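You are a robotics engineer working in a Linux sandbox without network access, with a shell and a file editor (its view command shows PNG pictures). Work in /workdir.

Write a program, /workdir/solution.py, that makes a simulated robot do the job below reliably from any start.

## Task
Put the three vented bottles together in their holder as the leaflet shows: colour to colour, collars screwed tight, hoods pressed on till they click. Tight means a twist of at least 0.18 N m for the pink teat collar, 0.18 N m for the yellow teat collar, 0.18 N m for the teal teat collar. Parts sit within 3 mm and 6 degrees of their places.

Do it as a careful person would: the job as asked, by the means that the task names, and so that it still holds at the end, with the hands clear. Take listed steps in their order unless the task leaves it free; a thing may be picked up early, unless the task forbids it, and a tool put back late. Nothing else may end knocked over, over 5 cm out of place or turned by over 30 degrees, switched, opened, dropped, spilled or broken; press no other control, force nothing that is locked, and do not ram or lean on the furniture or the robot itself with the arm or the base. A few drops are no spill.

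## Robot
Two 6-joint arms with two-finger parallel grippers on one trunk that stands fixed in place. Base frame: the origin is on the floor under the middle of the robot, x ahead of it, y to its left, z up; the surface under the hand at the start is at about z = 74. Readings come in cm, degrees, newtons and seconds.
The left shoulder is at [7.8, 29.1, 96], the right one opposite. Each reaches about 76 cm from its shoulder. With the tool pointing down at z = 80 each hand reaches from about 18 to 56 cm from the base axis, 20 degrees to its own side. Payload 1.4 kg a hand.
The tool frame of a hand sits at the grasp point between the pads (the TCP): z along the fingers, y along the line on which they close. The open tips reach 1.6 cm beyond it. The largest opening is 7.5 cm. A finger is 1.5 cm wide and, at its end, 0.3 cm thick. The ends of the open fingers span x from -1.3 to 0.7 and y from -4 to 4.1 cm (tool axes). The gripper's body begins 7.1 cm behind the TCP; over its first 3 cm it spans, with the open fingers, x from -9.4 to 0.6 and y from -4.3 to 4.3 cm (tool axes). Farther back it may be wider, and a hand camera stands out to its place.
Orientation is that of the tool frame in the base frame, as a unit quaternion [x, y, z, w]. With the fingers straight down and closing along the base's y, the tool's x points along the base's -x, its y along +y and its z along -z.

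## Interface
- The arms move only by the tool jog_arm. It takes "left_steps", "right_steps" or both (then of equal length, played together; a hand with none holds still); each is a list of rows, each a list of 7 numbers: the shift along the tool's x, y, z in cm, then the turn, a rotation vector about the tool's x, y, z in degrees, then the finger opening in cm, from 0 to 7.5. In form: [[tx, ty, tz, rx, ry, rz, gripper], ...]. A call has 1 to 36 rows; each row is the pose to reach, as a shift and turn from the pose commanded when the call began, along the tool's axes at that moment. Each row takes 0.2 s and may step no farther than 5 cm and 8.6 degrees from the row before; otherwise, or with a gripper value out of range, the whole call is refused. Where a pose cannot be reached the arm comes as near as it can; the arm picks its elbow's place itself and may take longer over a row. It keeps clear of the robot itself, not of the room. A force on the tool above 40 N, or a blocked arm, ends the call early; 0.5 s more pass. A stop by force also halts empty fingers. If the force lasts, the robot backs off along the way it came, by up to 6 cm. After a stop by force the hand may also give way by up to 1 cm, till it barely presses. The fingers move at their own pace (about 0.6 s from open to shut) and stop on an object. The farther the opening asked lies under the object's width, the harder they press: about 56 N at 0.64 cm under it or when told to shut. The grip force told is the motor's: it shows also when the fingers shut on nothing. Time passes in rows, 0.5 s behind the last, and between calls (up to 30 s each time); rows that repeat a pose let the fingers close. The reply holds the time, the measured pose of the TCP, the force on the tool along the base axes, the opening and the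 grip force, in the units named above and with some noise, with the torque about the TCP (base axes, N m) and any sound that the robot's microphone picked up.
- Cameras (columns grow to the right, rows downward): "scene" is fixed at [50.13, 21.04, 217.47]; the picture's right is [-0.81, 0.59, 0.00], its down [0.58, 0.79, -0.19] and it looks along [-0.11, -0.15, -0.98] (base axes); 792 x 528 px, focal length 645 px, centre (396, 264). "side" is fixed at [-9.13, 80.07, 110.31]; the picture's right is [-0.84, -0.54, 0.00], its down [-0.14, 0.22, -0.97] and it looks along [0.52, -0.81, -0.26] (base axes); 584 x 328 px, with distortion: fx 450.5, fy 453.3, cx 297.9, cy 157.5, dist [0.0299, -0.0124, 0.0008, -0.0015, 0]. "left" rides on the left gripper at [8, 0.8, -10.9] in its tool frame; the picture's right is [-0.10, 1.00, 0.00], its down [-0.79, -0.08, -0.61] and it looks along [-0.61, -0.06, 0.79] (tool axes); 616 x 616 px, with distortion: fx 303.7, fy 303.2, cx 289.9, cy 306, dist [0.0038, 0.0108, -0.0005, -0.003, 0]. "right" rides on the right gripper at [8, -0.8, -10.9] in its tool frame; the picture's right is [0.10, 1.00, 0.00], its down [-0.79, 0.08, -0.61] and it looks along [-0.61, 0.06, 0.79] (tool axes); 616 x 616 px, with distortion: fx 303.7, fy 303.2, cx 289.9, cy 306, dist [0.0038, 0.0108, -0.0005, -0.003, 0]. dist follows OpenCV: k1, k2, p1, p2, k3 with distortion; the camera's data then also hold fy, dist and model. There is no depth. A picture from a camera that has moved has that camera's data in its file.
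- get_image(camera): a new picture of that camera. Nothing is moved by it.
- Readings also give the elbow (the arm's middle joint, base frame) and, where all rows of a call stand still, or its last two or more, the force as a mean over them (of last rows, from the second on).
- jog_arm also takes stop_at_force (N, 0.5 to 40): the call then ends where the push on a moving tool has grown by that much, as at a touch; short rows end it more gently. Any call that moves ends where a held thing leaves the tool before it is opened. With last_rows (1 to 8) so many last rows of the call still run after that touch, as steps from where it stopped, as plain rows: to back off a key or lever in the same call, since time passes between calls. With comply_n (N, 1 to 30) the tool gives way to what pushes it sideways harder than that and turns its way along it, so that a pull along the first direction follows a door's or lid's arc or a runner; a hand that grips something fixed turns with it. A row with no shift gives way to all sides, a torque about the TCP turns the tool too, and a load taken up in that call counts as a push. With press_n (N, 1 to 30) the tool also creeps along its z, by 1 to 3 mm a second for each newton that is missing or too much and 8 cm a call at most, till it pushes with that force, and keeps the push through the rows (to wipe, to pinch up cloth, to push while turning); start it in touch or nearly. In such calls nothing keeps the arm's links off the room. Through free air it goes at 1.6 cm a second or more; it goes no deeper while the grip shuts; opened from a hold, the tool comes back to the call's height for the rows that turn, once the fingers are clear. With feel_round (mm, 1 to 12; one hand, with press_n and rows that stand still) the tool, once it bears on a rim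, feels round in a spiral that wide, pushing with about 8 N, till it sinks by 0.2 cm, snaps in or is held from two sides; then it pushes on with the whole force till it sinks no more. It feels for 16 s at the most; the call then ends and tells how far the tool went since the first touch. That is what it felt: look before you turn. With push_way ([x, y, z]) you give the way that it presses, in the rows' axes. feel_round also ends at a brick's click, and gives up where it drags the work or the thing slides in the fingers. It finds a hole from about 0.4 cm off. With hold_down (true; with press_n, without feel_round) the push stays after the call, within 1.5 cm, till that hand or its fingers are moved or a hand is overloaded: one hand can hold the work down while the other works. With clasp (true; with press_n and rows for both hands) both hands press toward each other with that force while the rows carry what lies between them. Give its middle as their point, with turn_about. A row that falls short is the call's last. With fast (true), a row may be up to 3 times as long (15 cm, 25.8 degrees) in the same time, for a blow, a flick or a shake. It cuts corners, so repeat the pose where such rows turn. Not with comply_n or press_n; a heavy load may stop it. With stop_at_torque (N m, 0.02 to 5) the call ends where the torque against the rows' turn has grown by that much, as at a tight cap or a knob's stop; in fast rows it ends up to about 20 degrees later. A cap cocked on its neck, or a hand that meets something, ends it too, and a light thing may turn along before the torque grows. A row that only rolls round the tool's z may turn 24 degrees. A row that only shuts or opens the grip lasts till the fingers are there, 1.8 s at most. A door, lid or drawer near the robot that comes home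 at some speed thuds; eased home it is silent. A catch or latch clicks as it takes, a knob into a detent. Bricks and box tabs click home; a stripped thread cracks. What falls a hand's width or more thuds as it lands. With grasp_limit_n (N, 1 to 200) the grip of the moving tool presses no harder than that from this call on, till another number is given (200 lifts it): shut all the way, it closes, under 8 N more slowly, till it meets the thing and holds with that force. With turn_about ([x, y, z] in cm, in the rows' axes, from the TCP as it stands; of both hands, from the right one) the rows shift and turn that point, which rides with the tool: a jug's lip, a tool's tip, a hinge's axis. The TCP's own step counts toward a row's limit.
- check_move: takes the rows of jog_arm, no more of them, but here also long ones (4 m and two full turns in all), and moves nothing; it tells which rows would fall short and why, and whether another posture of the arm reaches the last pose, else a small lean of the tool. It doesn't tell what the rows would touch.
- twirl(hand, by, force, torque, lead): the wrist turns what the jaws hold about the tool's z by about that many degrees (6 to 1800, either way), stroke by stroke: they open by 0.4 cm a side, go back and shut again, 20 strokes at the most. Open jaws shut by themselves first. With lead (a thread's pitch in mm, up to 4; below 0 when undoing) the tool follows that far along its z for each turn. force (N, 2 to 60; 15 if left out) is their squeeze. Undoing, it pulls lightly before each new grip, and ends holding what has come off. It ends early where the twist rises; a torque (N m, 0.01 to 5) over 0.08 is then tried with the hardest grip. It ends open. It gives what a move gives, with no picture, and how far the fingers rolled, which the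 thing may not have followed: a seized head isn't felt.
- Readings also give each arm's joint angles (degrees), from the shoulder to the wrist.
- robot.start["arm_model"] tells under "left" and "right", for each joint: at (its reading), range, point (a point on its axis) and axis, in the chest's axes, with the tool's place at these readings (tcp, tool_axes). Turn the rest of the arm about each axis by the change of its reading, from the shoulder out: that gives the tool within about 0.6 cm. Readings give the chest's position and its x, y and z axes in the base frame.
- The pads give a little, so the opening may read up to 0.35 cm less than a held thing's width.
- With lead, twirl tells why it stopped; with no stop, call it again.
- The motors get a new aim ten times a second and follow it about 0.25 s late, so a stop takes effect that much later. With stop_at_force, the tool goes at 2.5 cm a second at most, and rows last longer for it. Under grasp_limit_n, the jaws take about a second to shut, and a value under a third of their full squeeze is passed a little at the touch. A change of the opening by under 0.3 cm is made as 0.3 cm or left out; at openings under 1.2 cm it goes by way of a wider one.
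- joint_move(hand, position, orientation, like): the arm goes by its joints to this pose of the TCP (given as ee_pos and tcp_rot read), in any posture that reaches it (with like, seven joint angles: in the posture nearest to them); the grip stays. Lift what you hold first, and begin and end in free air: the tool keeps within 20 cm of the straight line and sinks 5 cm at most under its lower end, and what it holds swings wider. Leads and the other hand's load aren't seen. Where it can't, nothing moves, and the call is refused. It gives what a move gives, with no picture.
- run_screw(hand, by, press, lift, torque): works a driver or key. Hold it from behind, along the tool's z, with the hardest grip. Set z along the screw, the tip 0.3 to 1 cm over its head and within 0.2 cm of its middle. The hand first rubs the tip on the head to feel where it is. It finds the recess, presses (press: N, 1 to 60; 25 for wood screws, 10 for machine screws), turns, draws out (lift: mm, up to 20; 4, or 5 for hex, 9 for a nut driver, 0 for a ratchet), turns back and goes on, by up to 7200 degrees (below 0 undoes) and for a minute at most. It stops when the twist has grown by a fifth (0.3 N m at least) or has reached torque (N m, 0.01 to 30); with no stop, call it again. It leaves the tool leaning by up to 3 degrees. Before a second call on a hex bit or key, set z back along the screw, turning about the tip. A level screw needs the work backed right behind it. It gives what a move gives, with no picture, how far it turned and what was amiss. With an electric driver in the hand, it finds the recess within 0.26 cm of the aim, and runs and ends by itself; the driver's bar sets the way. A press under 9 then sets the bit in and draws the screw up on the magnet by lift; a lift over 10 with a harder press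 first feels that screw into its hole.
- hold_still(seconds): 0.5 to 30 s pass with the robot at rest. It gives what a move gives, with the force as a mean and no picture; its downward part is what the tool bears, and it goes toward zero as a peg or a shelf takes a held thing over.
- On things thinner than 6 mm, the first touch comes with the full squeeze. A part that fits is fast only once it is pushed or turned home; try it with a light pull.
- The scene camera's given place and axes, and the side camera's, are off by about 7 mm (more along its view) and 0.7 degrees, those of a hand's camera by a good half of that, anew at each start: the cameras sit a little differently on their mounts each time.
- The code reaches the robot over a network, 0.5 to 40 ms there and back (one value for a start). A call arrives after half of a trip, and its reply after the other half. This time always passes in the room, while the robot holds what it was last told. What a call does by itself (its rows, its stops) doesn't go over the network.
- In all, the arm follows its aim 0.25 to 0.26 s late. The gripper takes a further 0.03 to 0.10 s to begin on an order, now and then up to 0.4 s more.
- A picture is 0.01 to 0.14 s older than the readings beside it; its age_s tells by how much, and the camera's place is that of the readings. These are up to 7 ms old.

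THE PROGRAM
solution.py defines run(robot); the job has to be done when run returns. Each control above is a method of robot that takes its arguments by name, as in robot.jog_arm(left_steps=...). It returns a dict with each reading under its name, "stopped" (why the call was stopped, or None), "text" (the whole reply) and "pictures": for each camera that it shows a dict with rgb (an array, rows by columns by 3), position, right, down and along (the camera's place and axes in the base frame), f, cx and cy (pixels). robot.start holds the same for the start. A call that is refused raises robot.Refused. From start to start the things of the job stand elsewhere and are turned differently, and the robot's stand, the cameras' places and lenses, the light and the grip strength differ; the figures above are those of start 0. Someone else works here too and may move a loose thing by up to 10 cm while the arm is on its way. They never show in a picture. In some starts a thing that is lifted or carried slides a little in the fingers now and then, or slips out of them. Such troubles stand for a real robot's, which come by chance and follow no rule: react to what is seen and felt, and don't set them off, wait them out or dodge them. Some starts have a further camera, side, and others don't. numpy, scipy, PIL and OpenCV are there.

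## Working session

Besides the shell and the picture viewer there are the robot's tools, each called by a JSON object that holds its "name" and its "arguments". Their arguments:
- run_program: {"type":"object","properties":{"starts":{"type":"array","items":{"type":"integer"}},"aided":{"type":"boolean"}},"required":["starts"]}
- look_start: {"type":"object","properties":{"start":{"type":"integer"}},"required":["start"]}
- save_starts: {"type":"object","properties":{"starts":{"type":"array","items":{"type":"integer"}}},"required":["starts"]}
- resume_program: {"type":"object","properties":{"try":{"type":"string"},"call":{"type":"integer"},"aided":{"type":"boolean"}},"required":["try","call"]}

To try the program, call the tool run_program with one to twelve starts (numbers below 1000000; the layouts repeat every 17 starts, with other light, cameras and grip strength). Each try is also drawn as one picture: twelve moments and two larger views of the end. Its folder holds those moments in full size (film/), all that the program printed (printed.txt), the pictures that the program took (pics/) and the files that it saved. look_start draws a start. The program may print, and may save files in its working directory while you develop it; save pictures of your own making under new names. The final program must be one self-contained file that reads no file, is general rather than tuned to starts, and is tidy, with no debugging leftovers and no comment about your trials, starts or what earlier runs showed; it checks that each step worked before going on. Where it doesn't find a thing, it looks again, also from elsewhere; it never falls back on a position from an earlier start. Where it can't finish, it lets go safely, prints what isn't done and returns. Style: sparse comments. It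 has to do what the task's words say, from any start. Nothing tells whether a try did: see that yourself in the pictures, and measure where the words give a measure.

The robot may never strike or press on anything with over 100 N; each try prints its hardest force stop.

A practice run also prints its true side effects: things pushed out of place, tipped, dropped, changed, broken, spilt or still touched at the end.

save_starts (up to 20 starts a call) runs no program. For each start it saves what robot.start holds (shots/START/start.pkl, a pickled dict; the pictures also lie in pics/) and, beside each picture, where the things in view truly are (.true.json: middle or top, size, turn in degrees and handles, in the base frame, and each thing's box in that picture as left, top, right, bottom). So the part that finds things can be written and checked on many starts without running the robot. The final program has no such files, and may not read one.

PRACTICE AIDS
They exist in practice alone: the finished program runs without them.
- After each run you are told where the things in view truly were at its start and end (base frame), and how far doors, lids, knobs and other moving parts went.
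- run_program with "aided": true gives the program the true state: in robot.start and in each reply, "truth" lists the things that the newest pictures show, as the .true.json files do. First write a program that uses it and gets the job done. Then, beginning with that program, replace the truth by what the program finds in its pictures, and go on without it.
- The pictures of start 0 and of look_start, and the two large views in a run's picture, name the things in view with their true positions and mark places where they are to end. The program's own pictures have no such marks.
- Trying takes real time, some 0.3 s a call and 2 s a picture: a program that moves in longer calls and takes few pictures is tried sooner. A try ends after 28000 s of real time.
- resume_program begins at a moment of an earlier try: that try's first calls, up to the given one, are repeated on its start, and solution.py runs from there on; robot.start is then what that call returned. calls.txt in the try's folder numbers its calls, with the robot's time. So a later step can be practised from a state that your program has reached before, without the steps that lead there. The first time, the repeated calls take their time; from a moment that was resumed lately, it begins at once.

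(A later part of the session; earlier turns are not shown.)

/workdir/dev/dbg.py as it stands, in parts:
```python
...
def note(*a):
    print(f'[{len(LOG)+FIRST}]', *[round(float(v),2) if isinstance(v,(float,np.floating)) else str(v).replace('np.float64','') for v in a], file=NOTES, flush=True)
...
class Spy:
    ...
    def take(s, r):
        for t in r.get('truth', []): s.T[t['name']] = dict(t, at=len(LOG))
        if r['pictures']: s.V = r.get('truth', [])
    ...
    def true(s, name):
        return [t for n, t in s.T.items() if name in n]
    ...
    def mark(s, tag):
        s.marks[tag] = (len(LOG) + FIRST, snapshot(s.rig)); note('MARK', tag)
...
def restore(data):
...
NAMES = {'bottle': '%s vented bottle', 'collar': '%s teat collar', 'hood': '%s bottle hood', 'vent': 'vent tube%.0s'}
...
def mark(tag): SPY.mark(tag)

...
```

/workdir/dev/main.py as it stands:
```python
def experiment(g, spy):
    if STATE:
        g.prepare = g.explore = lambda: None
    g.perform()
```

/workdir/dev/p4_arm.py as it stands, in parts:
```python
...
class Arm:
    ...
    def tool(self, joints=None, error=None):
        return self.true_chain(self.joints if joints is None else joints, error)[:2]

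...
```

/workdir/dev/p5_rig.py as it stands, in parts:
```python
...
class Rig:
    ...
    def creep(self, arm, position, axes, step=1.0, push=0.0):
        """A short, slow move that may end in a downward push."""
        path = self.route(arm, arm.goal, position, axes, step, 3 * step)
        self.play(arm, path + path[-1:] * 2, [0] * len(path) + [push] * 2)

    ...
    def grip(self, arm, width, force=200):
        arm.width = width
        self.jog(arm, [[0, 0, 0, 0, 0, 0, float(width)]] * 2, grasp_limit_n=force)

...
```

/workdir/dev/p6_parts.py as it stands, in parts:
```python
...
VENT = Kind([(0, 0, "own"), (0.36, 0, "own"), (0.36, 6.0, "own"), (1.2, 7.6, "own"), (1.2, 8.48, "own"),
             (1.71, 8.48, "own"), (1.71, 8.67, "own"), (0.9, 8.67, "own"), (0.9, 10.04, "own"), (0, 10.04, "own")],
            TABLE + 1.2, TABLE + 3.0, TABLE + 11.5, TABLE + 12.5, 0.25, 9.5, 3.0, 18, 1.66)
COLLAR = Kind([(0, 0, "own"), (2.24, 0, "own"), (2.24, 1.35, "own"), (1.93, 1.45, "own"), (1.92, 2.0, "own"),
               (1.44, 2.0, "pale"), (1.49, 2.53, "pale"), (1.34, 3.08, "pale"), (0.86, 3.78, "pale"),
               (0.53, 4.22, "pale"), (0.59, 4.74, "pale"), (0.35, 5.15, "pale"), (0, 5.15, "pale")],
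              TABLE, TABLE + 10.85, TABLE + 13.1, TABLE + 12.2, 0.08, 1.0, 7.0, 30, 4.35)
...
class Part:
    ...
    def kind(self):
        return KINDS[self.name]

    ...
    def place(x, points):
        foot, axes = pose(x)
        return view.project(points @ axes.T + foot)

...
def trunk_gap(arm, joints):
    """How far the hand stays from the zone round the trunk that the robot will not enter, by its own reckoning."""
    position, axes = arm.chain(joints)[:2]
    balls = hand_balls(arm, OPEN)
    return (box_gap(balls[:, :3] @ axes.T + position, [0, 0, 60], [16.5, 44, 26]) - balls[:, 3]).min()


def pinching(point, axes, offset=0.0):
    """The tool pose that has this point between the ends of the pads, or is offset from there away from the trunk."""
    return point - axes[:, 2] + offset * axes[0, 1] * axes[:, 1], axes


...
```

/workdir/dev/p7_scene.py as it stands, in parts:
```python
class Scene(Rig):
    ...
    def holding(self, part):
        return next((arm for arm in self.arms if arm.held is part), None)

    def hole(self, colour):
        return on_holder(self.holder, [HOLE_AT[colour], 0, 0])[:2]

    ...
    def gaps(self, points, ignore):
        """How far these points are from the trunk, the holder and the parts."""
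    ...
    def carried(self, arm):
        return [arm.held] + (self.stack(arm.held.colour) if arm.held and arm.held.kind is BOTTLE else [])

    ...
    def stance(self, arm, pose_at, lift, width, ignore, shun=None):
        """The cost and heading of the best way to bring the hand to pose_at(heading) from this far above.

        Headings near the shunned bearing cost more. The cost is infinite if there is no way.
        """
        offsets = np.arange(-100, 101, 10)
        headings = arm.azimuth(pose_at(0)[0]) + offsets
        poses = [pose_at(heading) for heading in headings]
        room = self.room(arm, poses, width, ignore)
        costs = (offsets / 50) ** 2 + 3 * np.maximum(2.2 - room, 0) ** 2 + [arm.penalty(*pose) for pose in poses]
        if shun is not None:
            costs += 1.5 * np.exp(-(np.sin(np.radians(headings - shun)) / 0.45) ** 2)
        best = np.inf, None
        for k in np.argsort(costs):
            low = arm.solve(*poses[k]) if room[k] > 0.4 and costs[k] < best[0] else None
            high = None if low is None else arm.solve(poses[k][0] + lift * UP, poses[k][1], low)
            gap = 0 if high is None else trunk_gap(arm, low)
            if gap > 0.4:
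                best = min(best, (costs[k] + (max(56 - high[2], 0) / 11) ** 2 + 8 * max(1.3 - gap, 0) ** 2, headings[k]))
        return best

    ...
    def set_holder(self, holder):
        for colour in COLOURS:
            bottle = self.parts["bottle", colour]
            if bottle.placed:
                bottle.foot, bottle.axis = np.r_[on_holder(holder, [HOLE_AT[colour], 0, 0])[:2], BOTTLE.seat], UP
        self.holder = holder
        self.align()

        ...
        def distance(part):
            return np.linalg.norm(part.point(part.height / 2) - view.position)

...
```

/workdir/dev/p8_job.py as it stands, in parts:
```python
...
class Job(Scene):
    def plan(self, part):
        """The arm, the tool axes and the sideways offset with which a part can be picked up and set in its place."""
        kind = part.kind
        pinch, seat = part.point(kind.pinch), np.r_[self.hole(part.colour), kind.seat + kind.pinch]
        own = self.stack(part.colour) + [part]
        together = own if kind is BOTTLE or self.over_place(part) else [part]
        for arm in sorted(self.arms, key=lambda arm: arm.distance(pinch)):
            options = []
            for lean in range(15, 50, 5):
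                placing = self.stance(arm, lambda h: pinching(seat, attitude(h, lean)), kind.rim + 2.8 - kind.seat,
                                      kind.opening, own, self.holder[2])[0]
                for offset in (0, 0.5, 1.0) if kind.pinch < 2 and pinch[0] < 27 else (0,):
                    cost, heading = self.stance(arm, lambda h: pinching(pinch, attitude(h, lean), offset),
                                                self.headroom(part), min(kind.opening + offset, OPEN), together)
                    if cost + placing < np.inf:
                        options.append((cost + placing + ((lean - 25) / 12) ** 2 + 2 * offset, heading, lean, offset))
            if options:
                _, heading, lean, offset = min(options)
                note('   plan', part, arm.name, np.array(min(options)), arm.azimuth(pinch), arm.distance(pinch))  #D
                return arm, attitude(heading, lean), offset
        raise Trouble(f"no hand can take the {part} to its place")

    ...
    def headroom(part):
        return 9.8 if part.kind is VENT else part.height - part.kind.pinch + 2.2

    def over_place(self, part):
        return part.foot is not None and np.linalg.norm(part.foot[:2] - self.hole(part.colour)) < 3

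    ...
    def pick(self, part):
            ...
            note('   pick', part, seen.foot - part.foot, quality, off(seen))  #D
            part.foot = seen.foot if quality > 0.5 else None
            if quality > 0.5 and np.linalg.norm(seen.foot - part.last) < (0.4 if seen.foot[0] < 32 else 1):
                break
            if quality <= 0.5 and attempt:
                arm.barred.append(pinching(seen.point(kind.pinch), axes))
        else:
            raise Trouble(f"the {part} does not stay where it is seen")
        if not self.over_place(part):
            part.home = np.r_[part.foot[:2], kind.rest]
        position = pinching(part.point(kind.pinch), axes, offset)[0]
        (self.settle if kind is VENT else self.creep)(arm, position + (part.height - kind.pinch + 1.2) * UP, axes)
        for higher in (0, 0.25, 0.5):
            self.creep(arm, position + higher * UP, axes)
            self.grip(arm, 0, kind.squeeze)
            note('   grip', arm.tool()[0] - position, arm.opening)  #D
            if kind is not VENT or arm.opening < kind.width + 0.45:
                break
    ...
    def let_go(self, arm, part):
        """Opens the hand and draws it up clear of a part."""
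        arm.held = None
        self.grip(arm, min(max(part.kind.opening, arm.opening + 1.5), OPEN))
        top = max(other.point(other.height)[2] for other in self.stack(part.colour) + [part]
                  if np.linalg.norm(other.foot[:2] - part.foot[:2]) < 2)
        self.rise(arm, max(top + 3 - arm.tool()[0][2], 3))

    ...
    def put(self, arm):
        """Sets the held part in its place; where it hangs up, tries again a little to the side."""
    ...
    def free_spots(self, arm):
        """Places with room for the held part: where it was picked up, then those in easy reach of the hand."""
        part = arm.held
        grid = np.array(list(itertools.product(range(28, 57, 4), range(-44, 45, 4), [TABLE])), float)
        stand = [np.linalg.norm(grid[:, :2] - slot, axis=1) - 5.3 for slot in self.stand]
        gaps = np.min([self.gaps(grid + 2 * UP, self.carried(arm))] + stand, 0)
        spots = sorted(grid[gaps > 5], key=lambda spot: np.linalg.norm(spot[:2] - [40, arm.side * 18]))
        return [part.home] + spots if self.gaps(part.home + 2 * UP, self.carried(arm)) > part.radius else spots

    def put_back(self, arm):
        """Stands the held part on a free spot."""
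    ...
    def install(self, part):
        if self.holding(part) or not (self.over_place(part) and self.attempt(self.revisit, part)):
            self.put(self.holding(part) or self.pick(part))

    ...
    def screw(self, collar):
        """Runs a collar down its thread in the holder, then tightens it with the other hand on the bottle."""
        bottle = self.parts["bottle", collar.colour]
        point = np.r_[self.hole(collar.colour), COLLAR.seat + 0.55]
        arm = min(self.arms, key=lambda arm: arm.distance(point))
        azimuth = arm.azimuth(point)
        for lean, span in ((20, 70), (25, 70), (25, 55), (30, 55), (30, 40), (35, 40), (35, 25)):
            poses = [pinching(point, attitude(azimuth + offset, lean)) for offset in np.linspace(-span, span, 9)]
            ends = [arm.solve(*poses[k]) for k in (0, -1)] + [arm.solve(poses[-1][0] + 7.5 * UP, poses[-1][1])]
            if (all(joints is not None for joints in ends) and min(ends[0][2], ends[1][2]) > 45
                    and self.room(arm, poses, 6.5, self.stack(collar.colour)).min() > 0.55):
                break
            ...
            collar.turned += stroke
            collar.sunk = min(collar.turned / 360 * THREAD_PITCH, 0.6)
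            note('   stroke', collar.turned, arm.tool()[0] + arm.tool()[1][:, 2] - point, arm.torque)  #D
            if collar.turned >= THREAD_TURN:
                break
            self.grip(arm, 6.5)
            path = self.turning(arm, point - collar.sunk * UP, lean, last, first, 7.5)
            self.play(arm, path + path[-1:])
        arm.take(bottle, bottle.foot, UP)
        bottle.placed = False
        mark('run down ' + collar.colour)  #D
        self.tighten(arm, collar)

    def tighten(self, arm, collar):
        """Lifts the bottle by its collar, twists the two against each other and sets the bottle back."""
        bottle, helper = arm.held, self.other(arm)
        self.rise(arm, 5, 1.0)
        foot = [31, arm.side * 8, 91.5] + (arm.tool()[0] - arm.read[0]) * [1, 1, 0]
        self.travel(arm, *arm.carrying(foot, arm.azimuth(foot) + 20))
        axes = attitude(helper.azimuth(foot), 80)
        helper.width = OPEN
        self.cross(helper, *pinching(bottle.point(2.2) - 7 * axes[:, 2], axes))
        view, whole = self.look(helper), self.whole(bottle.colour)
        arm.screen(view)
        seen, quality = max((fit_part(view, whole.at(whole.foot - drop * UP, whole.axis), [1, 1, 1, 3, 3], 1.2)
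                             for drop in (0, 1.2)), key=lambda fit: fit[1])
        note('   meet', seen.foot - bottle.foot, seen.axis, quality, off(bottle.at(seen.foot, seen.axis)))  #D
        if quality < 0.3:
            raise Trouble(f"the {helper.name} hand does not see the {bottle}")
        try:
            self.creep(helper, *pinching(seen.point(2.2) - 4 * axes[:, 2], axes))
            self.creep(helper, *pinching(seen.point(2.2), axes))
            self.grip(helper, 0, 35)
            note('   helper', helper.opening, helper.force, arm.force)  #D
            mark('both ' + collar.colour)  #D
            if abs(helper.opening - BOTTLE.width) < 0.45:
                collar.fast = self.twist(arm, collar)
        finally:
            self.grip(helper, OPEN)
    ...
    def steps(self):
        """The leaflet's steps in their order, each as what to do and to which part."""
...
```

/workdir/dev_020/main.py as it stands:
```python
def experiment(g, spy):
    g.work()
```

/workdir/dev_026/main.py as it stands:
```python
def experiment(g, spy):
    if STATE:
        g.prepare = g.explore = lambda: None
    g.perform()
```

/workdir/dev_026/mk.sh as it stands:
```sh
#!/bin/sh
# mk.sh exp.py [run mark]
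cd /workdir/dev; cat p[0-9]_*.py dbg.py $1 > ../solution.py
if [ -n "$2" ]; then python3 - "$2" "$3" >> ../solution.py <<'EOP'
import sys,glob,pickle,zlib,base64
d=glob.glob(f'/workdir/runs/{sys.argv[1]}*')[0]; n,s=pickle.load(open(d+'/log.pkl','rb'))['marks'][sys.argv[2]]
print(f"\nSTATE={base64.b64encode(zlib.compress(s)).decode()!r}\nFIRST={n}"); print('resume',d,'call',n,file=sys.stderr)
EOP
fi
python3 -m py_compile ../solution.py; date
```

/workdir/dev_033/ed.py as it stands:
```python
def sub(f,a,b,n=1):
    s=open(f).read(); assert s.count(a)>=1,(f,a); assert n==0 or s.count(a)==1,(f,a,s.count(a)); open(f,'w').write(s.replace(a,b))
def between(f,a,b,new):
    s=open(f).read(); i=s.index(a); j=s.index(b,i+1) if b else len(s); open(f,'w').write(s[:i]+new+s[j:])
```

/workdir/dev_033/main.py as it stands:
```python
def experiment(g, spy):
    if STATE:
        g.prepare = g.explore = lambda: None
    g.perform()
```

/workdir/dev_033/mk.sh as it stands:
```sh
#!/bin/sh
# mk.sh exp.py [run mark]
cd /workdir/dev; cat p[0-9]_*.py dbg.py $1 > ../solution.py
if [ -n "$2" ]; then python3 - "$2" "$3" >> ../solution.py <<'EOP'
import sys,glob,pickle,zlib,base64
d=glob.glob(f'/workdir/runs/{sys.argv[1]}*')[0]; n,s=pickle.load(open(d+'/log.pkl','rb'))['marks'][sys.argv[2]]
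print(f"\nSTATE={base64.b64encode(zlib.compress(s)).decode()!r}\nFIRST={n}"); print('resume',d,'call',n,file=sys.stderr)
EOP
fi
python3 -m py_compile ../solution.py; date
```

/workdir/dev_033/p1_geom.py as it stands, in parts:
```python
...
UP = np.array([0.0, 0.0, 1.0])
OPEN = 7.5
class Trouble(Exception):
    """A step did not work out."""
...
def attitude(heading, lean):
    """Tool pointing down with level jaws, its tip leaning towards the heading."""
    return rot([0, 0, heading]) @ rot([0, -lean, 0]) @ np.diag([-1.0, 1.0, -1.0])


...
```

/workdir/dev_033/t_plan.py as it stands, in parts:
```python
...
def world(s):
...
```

```bash
cd /workdir/dev; cp -r /workdir/dev /workdir/dev_039; cat > t_a.py <<'E'
exec(open('/workdir/dev/t_seat.py').read())
W=[]
for d in sorted(glob.glob('/workdir/runs/03[2379]_*')):
    L=pickle.load(open(d+'/log.pkl','rb')); M=L['marks']
    for k,(n,s) in M.items():
        if k.startswith('run down'):
            st=restore(s); a=next(a for a in st['arms'] if a.held); p,R=a.tool()
            W.append((a.opening,a.squeeze,(p+R[:,2])[2]))
print(np.percentile(W,[0,5,50,95,100],axis=0))
E
python3 t_a.py
cat > t_e.py <<'E'
exec(open('ed.py').read())
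f='p8_job.py'
sub(f,'''        arm.take(bottle, bottle.foot, UP)
        bottle.placed = False
        mark('run down ' + collar.colour)  #D
        self.tighten(arm, collar)
''','''        self.seize(arm, collar)
        mark('run down ' + collar.colour)  #D
        self.tighten(arm, collar)

    def seize(self, arm, collar):
        """Takes a bottle by its collar, as deep as the fingertips can go and still stay clear of the bottle."""
        bottle, axes = self.parts["bottle", collar.colour], arm.tool(arm.goal)[1]
        for height in (0.1, 0.3, 0.5):
            self.grip(arm, 6.2)
            self.creep(arm, *pinching(collar.point(2.2), axes), 1.5)
            self.creep(arm, *pinching(collar.point(height), axes))
            self.grip(arm, 0)
            note('   seize', height, arm.tool()[0] + axes[:, 2] - collar.foot, arm.opening, depth(arm, collar))  #D
            if abs(arm.opening - COLLAR.width) < 0.1 and (arm.tool()[0] + axes[:, 2] - collar.foot)[2] > -0.1:
                bottle.placed = False
                return arm.take(bottle, bottle.foot, UP)
        self.let_go(arm, collar)
        raise Trouble(f"the {collar} was not gripped for lifting")
''')
sub(f,'''        bottle = self.parts["bottle", collar.colour]
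        point = np.r_[self.hole(collar.colour), COLLAR.seat + 0.55]''','''        point = np.r_[self.hole(collar.colour), COLLAR.seat + 0.55]''')
s=open(f).read().replace('point(2.2) - 7','point(2) - 7').replace('point(2.2) - 4','point(2) - 4').replace('seen.point(2.2)','seen.point(2)'); open(f,'w').write(s)
between(f,'''        for arm in sorted(self.arms, key=lambda arm: arm.distance(pinch)):''','''            if options:''','''        cramped = pinch[0] < 27 and kind is not VENT
        for arm in sorted(self.arms, key=lambda arm: arm.distance(pinch)):
            options = []
            for lean in [*range(15, 50, 5)] + cramped * [-20, -25, -30]:
                placing = 4 if lean < 0 else self.stance(arm, lambda h: pinching(seat, attitude(h, lean)),
                                                         kind.rim + 2.8 - kind.seat, kind.opening, own, self.holder[2])[0]
                for offset in (0, 0.5, 1.0) if cramped and kind.pinch < 2 else (0,):
                    cost, heading = self.stance(arm, lambda h: pinching(pinch, attitude(h, lean), offset),
                                                self.headroom(part), min(kind.opening + offset, OPEN), together)
                    if cost + placing < np.inf:
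                        options.append((cost + placing + ((abs(lean) - 25) / 12) ** 2 + 2 * offset, heading, lean, offset))
''')
sub(f,'''        """The arm, the tool axes and the sideways offset with which a part can be picked up and set in its place."""''',
'''        """The arm, the tool axes and the sideways offset with which a part can be picked up and set in its place.

        Close to the trunk the hand may lean backwards instead, only to fetch the part forward.
        """''')
sub(f,'''        if not self.over_place(part):
            part.home = np.r_[part.foot[:2], kind.rest]''','''        if not self.over_place(part):
            part.home = np.r_[part.foot[:2], kind.rest]''')
sub(f,'''        return [part.home] + spots if self.gaps(part.home + 2 * UP, self.carried(arm)) > part.radius else spots''',
'''        roomy = part.home[0] > 27 and self.gaps(part.home + 2 * UP, self.carried(arm)) > part.radius
        return [part.home] * int(roomy) + spots''')
sub(f,'''            self.put(self.holding(part) or self.pick(part))''','''            arm = self.holding(part) or self.pick(part)
            if arm.hold[1][0] > 0:  # held with a backward lean
                self.put_back(arm)
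                arm = self.pick(part)
            self.put(arm)''')
sub('p7_scene.py','''            if gap > 0.4:
                best = min(best, (costs[k] + (max(56 - high[2], 0) / 11) ** 2 + 8 * max(1.3 - gap, 0) ** 2, headings[k]))''',
'''            if gap > 0.6:
                best = min(best, (costs[k] + (max(56 - high[2], 0) / 11) ** 2 + 8 * max(1.5 - gap, 0) ** 2, headings[k]))''')
sub('p6_parts.py','[16.5, 44, 26]','[16.5, 44, 27]')
open('dbg.py','a').write('''
def depth(arm, collar):
    if not SPY.T: return ''
    SPY.get_image(camera=arm.name)
    p, R = arm.tool()
    return 'TRUE %.2f' % ((p + R[:, 2])[2] - SPY.true(NAMES['collar'] % collar.colour)[0]['foot_top_z'][0])
''')
E
python3 t_e.py; cat ed.py; python3 - <<'E'
exec(open('/workdir/dev/load.py').read())
for l in (25,-25): print(l, attitude(30,l).T@UP)
E
cat t_plan.py
```

```text
[[ 4.22 50.2  84.54]
 [ 4.26 51.1  84.64]
 [ 4.34 55.3  84.83]
 [ 4.38 59.81 85.22]
 [ 4.4  60.4  85.51]]
def sub(f,a,b,n=1):
    s=open(f).read(); assert s.count(a)>=1,(f,a); assert n==0 or s.count(a)==1,(f,a,s.count(a)); open(f,'w').write(s.replace(a,b))
def between(f,a,b,new):
    s=open(f).read(); i=s.index(a); j=s.index(b,i+1) if b else len(s); open(f,'w').write(s[:i]+new+s[j:])
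25 [-0.42  0.   -0.91]
-25 [ 0.42  0.   -0.91]
exec(open('/workdir/dev/load.py').read())
import json,time
def truth(s):
    out={}
    for f in glob.glob(f'/workdir/shots/{s}/pics/*.true.json'):
        for v in json.load(open(f)).values():
            if isinstance(v,list):
                for t in v: out[(t['name'],tuple(t['centre']))]=t
    return list(out.values())
N={'bottle': '%s vented bottle', 'collar': '%s teat collar', 'hood': '%s bottle hood'}
def world(s):
    class R: start=pickle.load(open(f'/workdir/shots/{s}/start.pkl','rb'))
    g=Job(R); T=truth(s)+truth(s+17)
    h=[t for t in T if 'holder' in t['name']][0]; g.holder=np.r_[h['centre'][:2],h['yaw']]
    vents=sorted({tuple(t['centre'][:2]) for t in T if t['name']=='vent tube'})
    for (n,c),p in g.parts.items():
        if n=='vent':
            if vents: p.foot=np.r_[vents.pop(),VENT.rest]; g.stand.append(p.foot[:2])
        else:
            t=[t for t in T if t['name']==N[n]%c]
            if t: p.foot=np.r_[t[0]['centre'][:2],TABLE]
    return g
if __name__=='__main__':
  for s in range(17):
    g=world(s); out=[]; t0=time.time()
    def note(*a): out.append(f"{a[1].name[0]}{a[1].colour[0]}:{a[2][0]} c{a[3][0]:.1f} o{a[3][1]-a[4]:.0f} l{a[3][2]:.0f}"+(f' OFF{a[3][3]}' if a[3][3] else ''))
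    for step,p in g.steps():
        if step==g.install:
            if p.foot is not None:
                try: g.plan(p)
                except Trouble as e: out.append(f'FAIL {p} {p.foot}')
            p.placed=True; g.set_holder(g.holder)
    print(s,f'{time.time()-t0:.0f}s',*out,sep=' | ')
```

```bash
cd /workdir/dev; cat >> t_a.py <<'E'
W=np.array(W); 
for lo,hi in ((84.5,84.7),(84.7,84.9),(84.9,85.1),(85.1,85.6)): k=(W[:,2]>=lo)&(W[:,2]<hi); print(lo,k.sum(),np.percentile(W[k,0],[0,50,100]))
E
python3 t_a.py | tail -4
cat > t_e.py <<'E'
exec(open('ed.py').read())
sub('p8_job.py','if abs(arm.opening - COLLAR.width) < 0.1 and','if -0.25 < arm.opening - COLLAR.width < 0.12 and')
E
python3 t_e.py
cat > t_b.py <<'E'
__name__='x'
exec(open('/workdir/dev/t_plan.py').read())
from multiprocessing import Pool
def one(a):
    global note
    s,dx=a
    g=world(s); out=[]; t0=time.time()
    for arm in g.arms: arm.error[6]=dx
    def note(*a):
        if a[1].foot[0]<28: out.append(f"{a[1].name[0]}{a[1].colour[0]} {a[1].foot[:2]}:{a[2][0]} c{a[3][0]:.1f} o{a[3][1]-a[4]:.0f} l{a[3][2]:.0f}"+(f' OFF{a[3][3]}' if a[3][3] else ''))
    for step,p in g.steps():
        if step==g.install:
            if p.foot is not None and p.foot[0]<28:
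                try: g.plan(p)
                except Trouble as e: out.append(f'FAIL {p} {p.foot}')
            p.placed=True; g.set_holder(g.holder)
    return f'{s} {dx} {time.time()-t0:.0f}s '+' | '.join(out)
import multiprocessing as mp
for a in [(s,dx) for s in range(17) for dx in (-1,1.5)]: print(one(a))
E
nproc; time python3 t_b.py
```

```text
84.5 15 [4.28 4.32 4.38]
84.7 84 [4.24 4.35 4.4 ]
84.9 26 [4.25 4.33 4.38]
85.1 14 [4.22 4.36 4.39]
2
0 -1 1s bt [25.9 36.5]:l c1.0 o50 l25 | by [26.8 21.9]:l c1.7 o-40 l30 | cp [ 22.6 -25.9]:r c7.4 o70 l35 OFF0.5
0 1.5 1s bt [25.9 36.5]:l c1.2 o50 l20 | by [26.8 21.9]:l c2.0 o-40 l25 | cp [ 22.6 -25.9]:r c16.3 o40 l-20
1 -1 0s bt [25. 38.]:l c1.1 o50 l25 | ct [ 25.9 -23. ]:r c1.0 o40 l30
1 1.5 0s bt [25. 38.]:l c3.6 o80 l25 | ct [ 25.9 -23. ]:r c2.0 o60 l25
2 -1 0s by [25.2 20. ]:l c1.0 o-31 l25 | cy [ 25.4 -10.2]:r c0.7 o21 l30
2 1.5 0s by [25.2 20. ]:l c2.7 o-71 l30 | cy [ 25.4 -10.2]:r c2.2 o41 l30 OFF0.5
3 -1 0s by [23.4 20.4]:l c1.8 o-51 l25 | ct [ 24.6 -17.5]:r c0.7 o31 l30
3 1.5 0s by [23.4 20.4]:l c4.0 o1 l-25 | ct [ 24.6 -17.5]:r c3.9 o51 l25 OFF1.0
4 -1 0s 
4 1.5 0s 
5 -1 1s bt [26.6 35.7]:l c1.1 o50 l25 | by [25.  21.6]:l c1.2 o-41 l30 | cp [ 25.1 -35.2]:r c2.6 o-60 l35 | ct [ 26.7 -21.7]:r c0.7 o30 l25
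5 1.5 1s bt [26.6 35.7]:l c1.2 o50 l20 | by [25.  21.6]:l c3.4 o-81 l30 | cp [ 25.1 -35.2]:r c4.2 o-20 l-25 | ct [ 26.7 -21.7]:r c1.3 o40 l25
6 -1 0s bt [25.6 33.9]:l c1.7 o50 l20 | by [23.8 22.7]:l c1.3 o-50 l25
6 1.5 0s bt [25.6 33.9]:l c2.0 o50 l15 | by [23.8 22.7]:l c4.0 o-10 l-25
7 -1 0s bt [25.9 33. ]:l c1.7 o60 l25 | cy [ 23.8 -14.3]:r c1.0 o31 l30
7 1.5 1s bt [25.9 33. ]:l c1.9 o60 l20 | cy [ 23.8 -14.3]:r c6.0 o29 l-25
8 -1 0s 
8 1.5 0s 
9 -1 1s cp [ 24.5 -27.8]:r c6.2 o-80 l35 | cy [ 25.  -13.4]:r c0.5 o21 l30 | ct [ 22.5 -21.1]:r c3.7 o61 l30 OFF0.5
9 1.5 1s cp [ 24.5 -27.8]:r c10.5 o-20 l-20 | cy [ 25.  -13.4]:r c2.9 o51 l30 OFF0.5 | ct [ 22.5 -21.1]:r c4.0 o-1 l-25Traceback (most recent call last):
  File "/workdir/dev/t_b.py", line 19, in <module>
    for a in [(s,dx) for s in range(17) for dx in (-1,1.5)]: print(one(a))
                                                                   ~~~^^^
  File "/workdir/dev/t_b.py", line 14, in one
    try: g.plan(p)
         ~~~~~~^^^
  File "/workdir/dev/p8_job.py", line 23, in plan
    for lean in [*range(15, 50, 5)] + cramped * [-20, -25, -30]:
                                      ~~~~~~~~^~~~~~~~~~~~~~~~~
TypeError: can't multiply sequence by non-int of type 'numpy.bool'

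real	0m9.959s
user	0m9.852s
sys	0m0.300s
```

```bash
cd /workdir/dev; cat > t_e.py <<'E'
exec(open('ed.py').read())
sub('p8_job.py','[*range(15, 50, 5)] + cramped * [-20, -25, -30]:','[*range(15, 50, 5)] + ([-20, -25, -30] if cramped else []):')
sub('p8_job.py','placing = 4 if','placing = 6 if')
sub('p8_job.py','return [part.home] * int(roomy) + spots','return [part.home] + spots if roomy else spots')
E
python3 t_e.py; python3 t_b.py | tail -24
```

```text
5 -1 1s bt [26.6 35.7]:l c1.1 o50 l25 | by [25.  21.6]:l c1.2 o-41 l30 | cp [ 25.1 -35.2]:r c2.6 o-60 l35 | ct [ 26.7 -21.7]:r c0.7 o30 l25
5 1.5 1s bt [26.6 35.7]:l c1.2 o50 l20 | by [25.  21.6]:l c3.4 o-81 l30 | cp [ 25.1 -35.2]:r c5.2 o-60 l30 OFF1.0 | ct [ 26.7 -21.7]:r c1.3 o40 l25
6 -1 0s bt [25.6 33.9]:l c1.7 o50 l20 | by [23.8 22.7]:l c1.3 o-50 l25
6 1.5 0s bt [25.6 33.9]:l c2.0 o50 l15 | by [23.8 22.7]:l c6.0 o-10 l-25
7 -1 0s bt [25.9 33. ]:l c1.7 o60 l25 | cy [ 23.8 -14.3]:r c1.0 o31 l30
7 1.5 1s bt [25.9 33. ]:l c1.9 o60 l20 | cy [ 23.8 -14.3]:r c8.0 o29 l-25
8 -1 0s 
8 1.5 0s 
9 -1 1s cp [ 24.5 -27.8]:r c6.2 o-80 l35 | cy [ 25.  -13.4]:r c0.5 o21 l30 | ct [ 22.5 -21.1]:r c3.7 o61 l30 OFF0.5
9 1.5 1s cp [ 24.5 -27.8]:r c12.5 o-20 l-20 | cy [ 25.  -13.4]:r c2.9 o51 l30 OFF0.5 | ct [ 22.5 -21.1]:r c6.0 o-1 l-25
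10 -1 0s cp [ 25.2 -28.8]:r c1.7 o60 l30 | cy [ 27.6 -13.9]:r c0.5 o11 l25
10 1.5 1s cp [ 25.2 -28.8]:r c3.9 o80 l25 OFF0.5 | cy [ 27.6 -13.9]:r c0.8 o31 l30
11 -1 0s cy [ 26.4 -15.1]:r c0.5 o21 l25 | ct [ 22.6 -22.8]:r c3.6 o51 l25 OFF1.0
11 1.5 1s cy [ 26.4 -15.1]:r c0.7 o31 l25 | ct [ 22.6 -22.8]:r c6.0 o-1 l-25
12 -1 0s 
12 1.5 0s 
13 -1 0s bt [26.  32.3]:l c1.5 o60 l25 | cy [ 27.9 -16.4]:r c0.5 o21 l25
13 1.5 0s bt [26.  32.3]:l c1.8 o50 l15 | cy [ 27.9 -16.4]:r c0.7 o31 l25
14 -1 1s cp [ 26.7 -35.1]:r c2.5 o70 l30 | ct [ 24.  -22.8]:r c1.3 o50 l25
14 1.5 1s cp [ 26.7 -35.1]:r c3.1 o80 l30 | ct [ 24.  -22.8]:r c6.0 o-0 l-25
15 -1 0s bt [25.5 27.8]:l c2.0 o-60 l30
15 1.5 0s bt [25.5 27.8]:l c3.6 o-80 l25
16 -1 0s cy [ 24.3 -14.1]:r c0.7 o31 l30
16 1.5 0s cy [ 24.3 -14.1]:r c5.0 o51 l30 OFF1.0
```

```bash
cd /workdir/dev; ./mk.sh main.py; sed -i 's/placing = 6 if/placing = -9 if/' ../solution.py; grep -c "placing = -9" ../solution.py
```

```text
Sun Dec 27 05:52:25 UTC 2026
1
```

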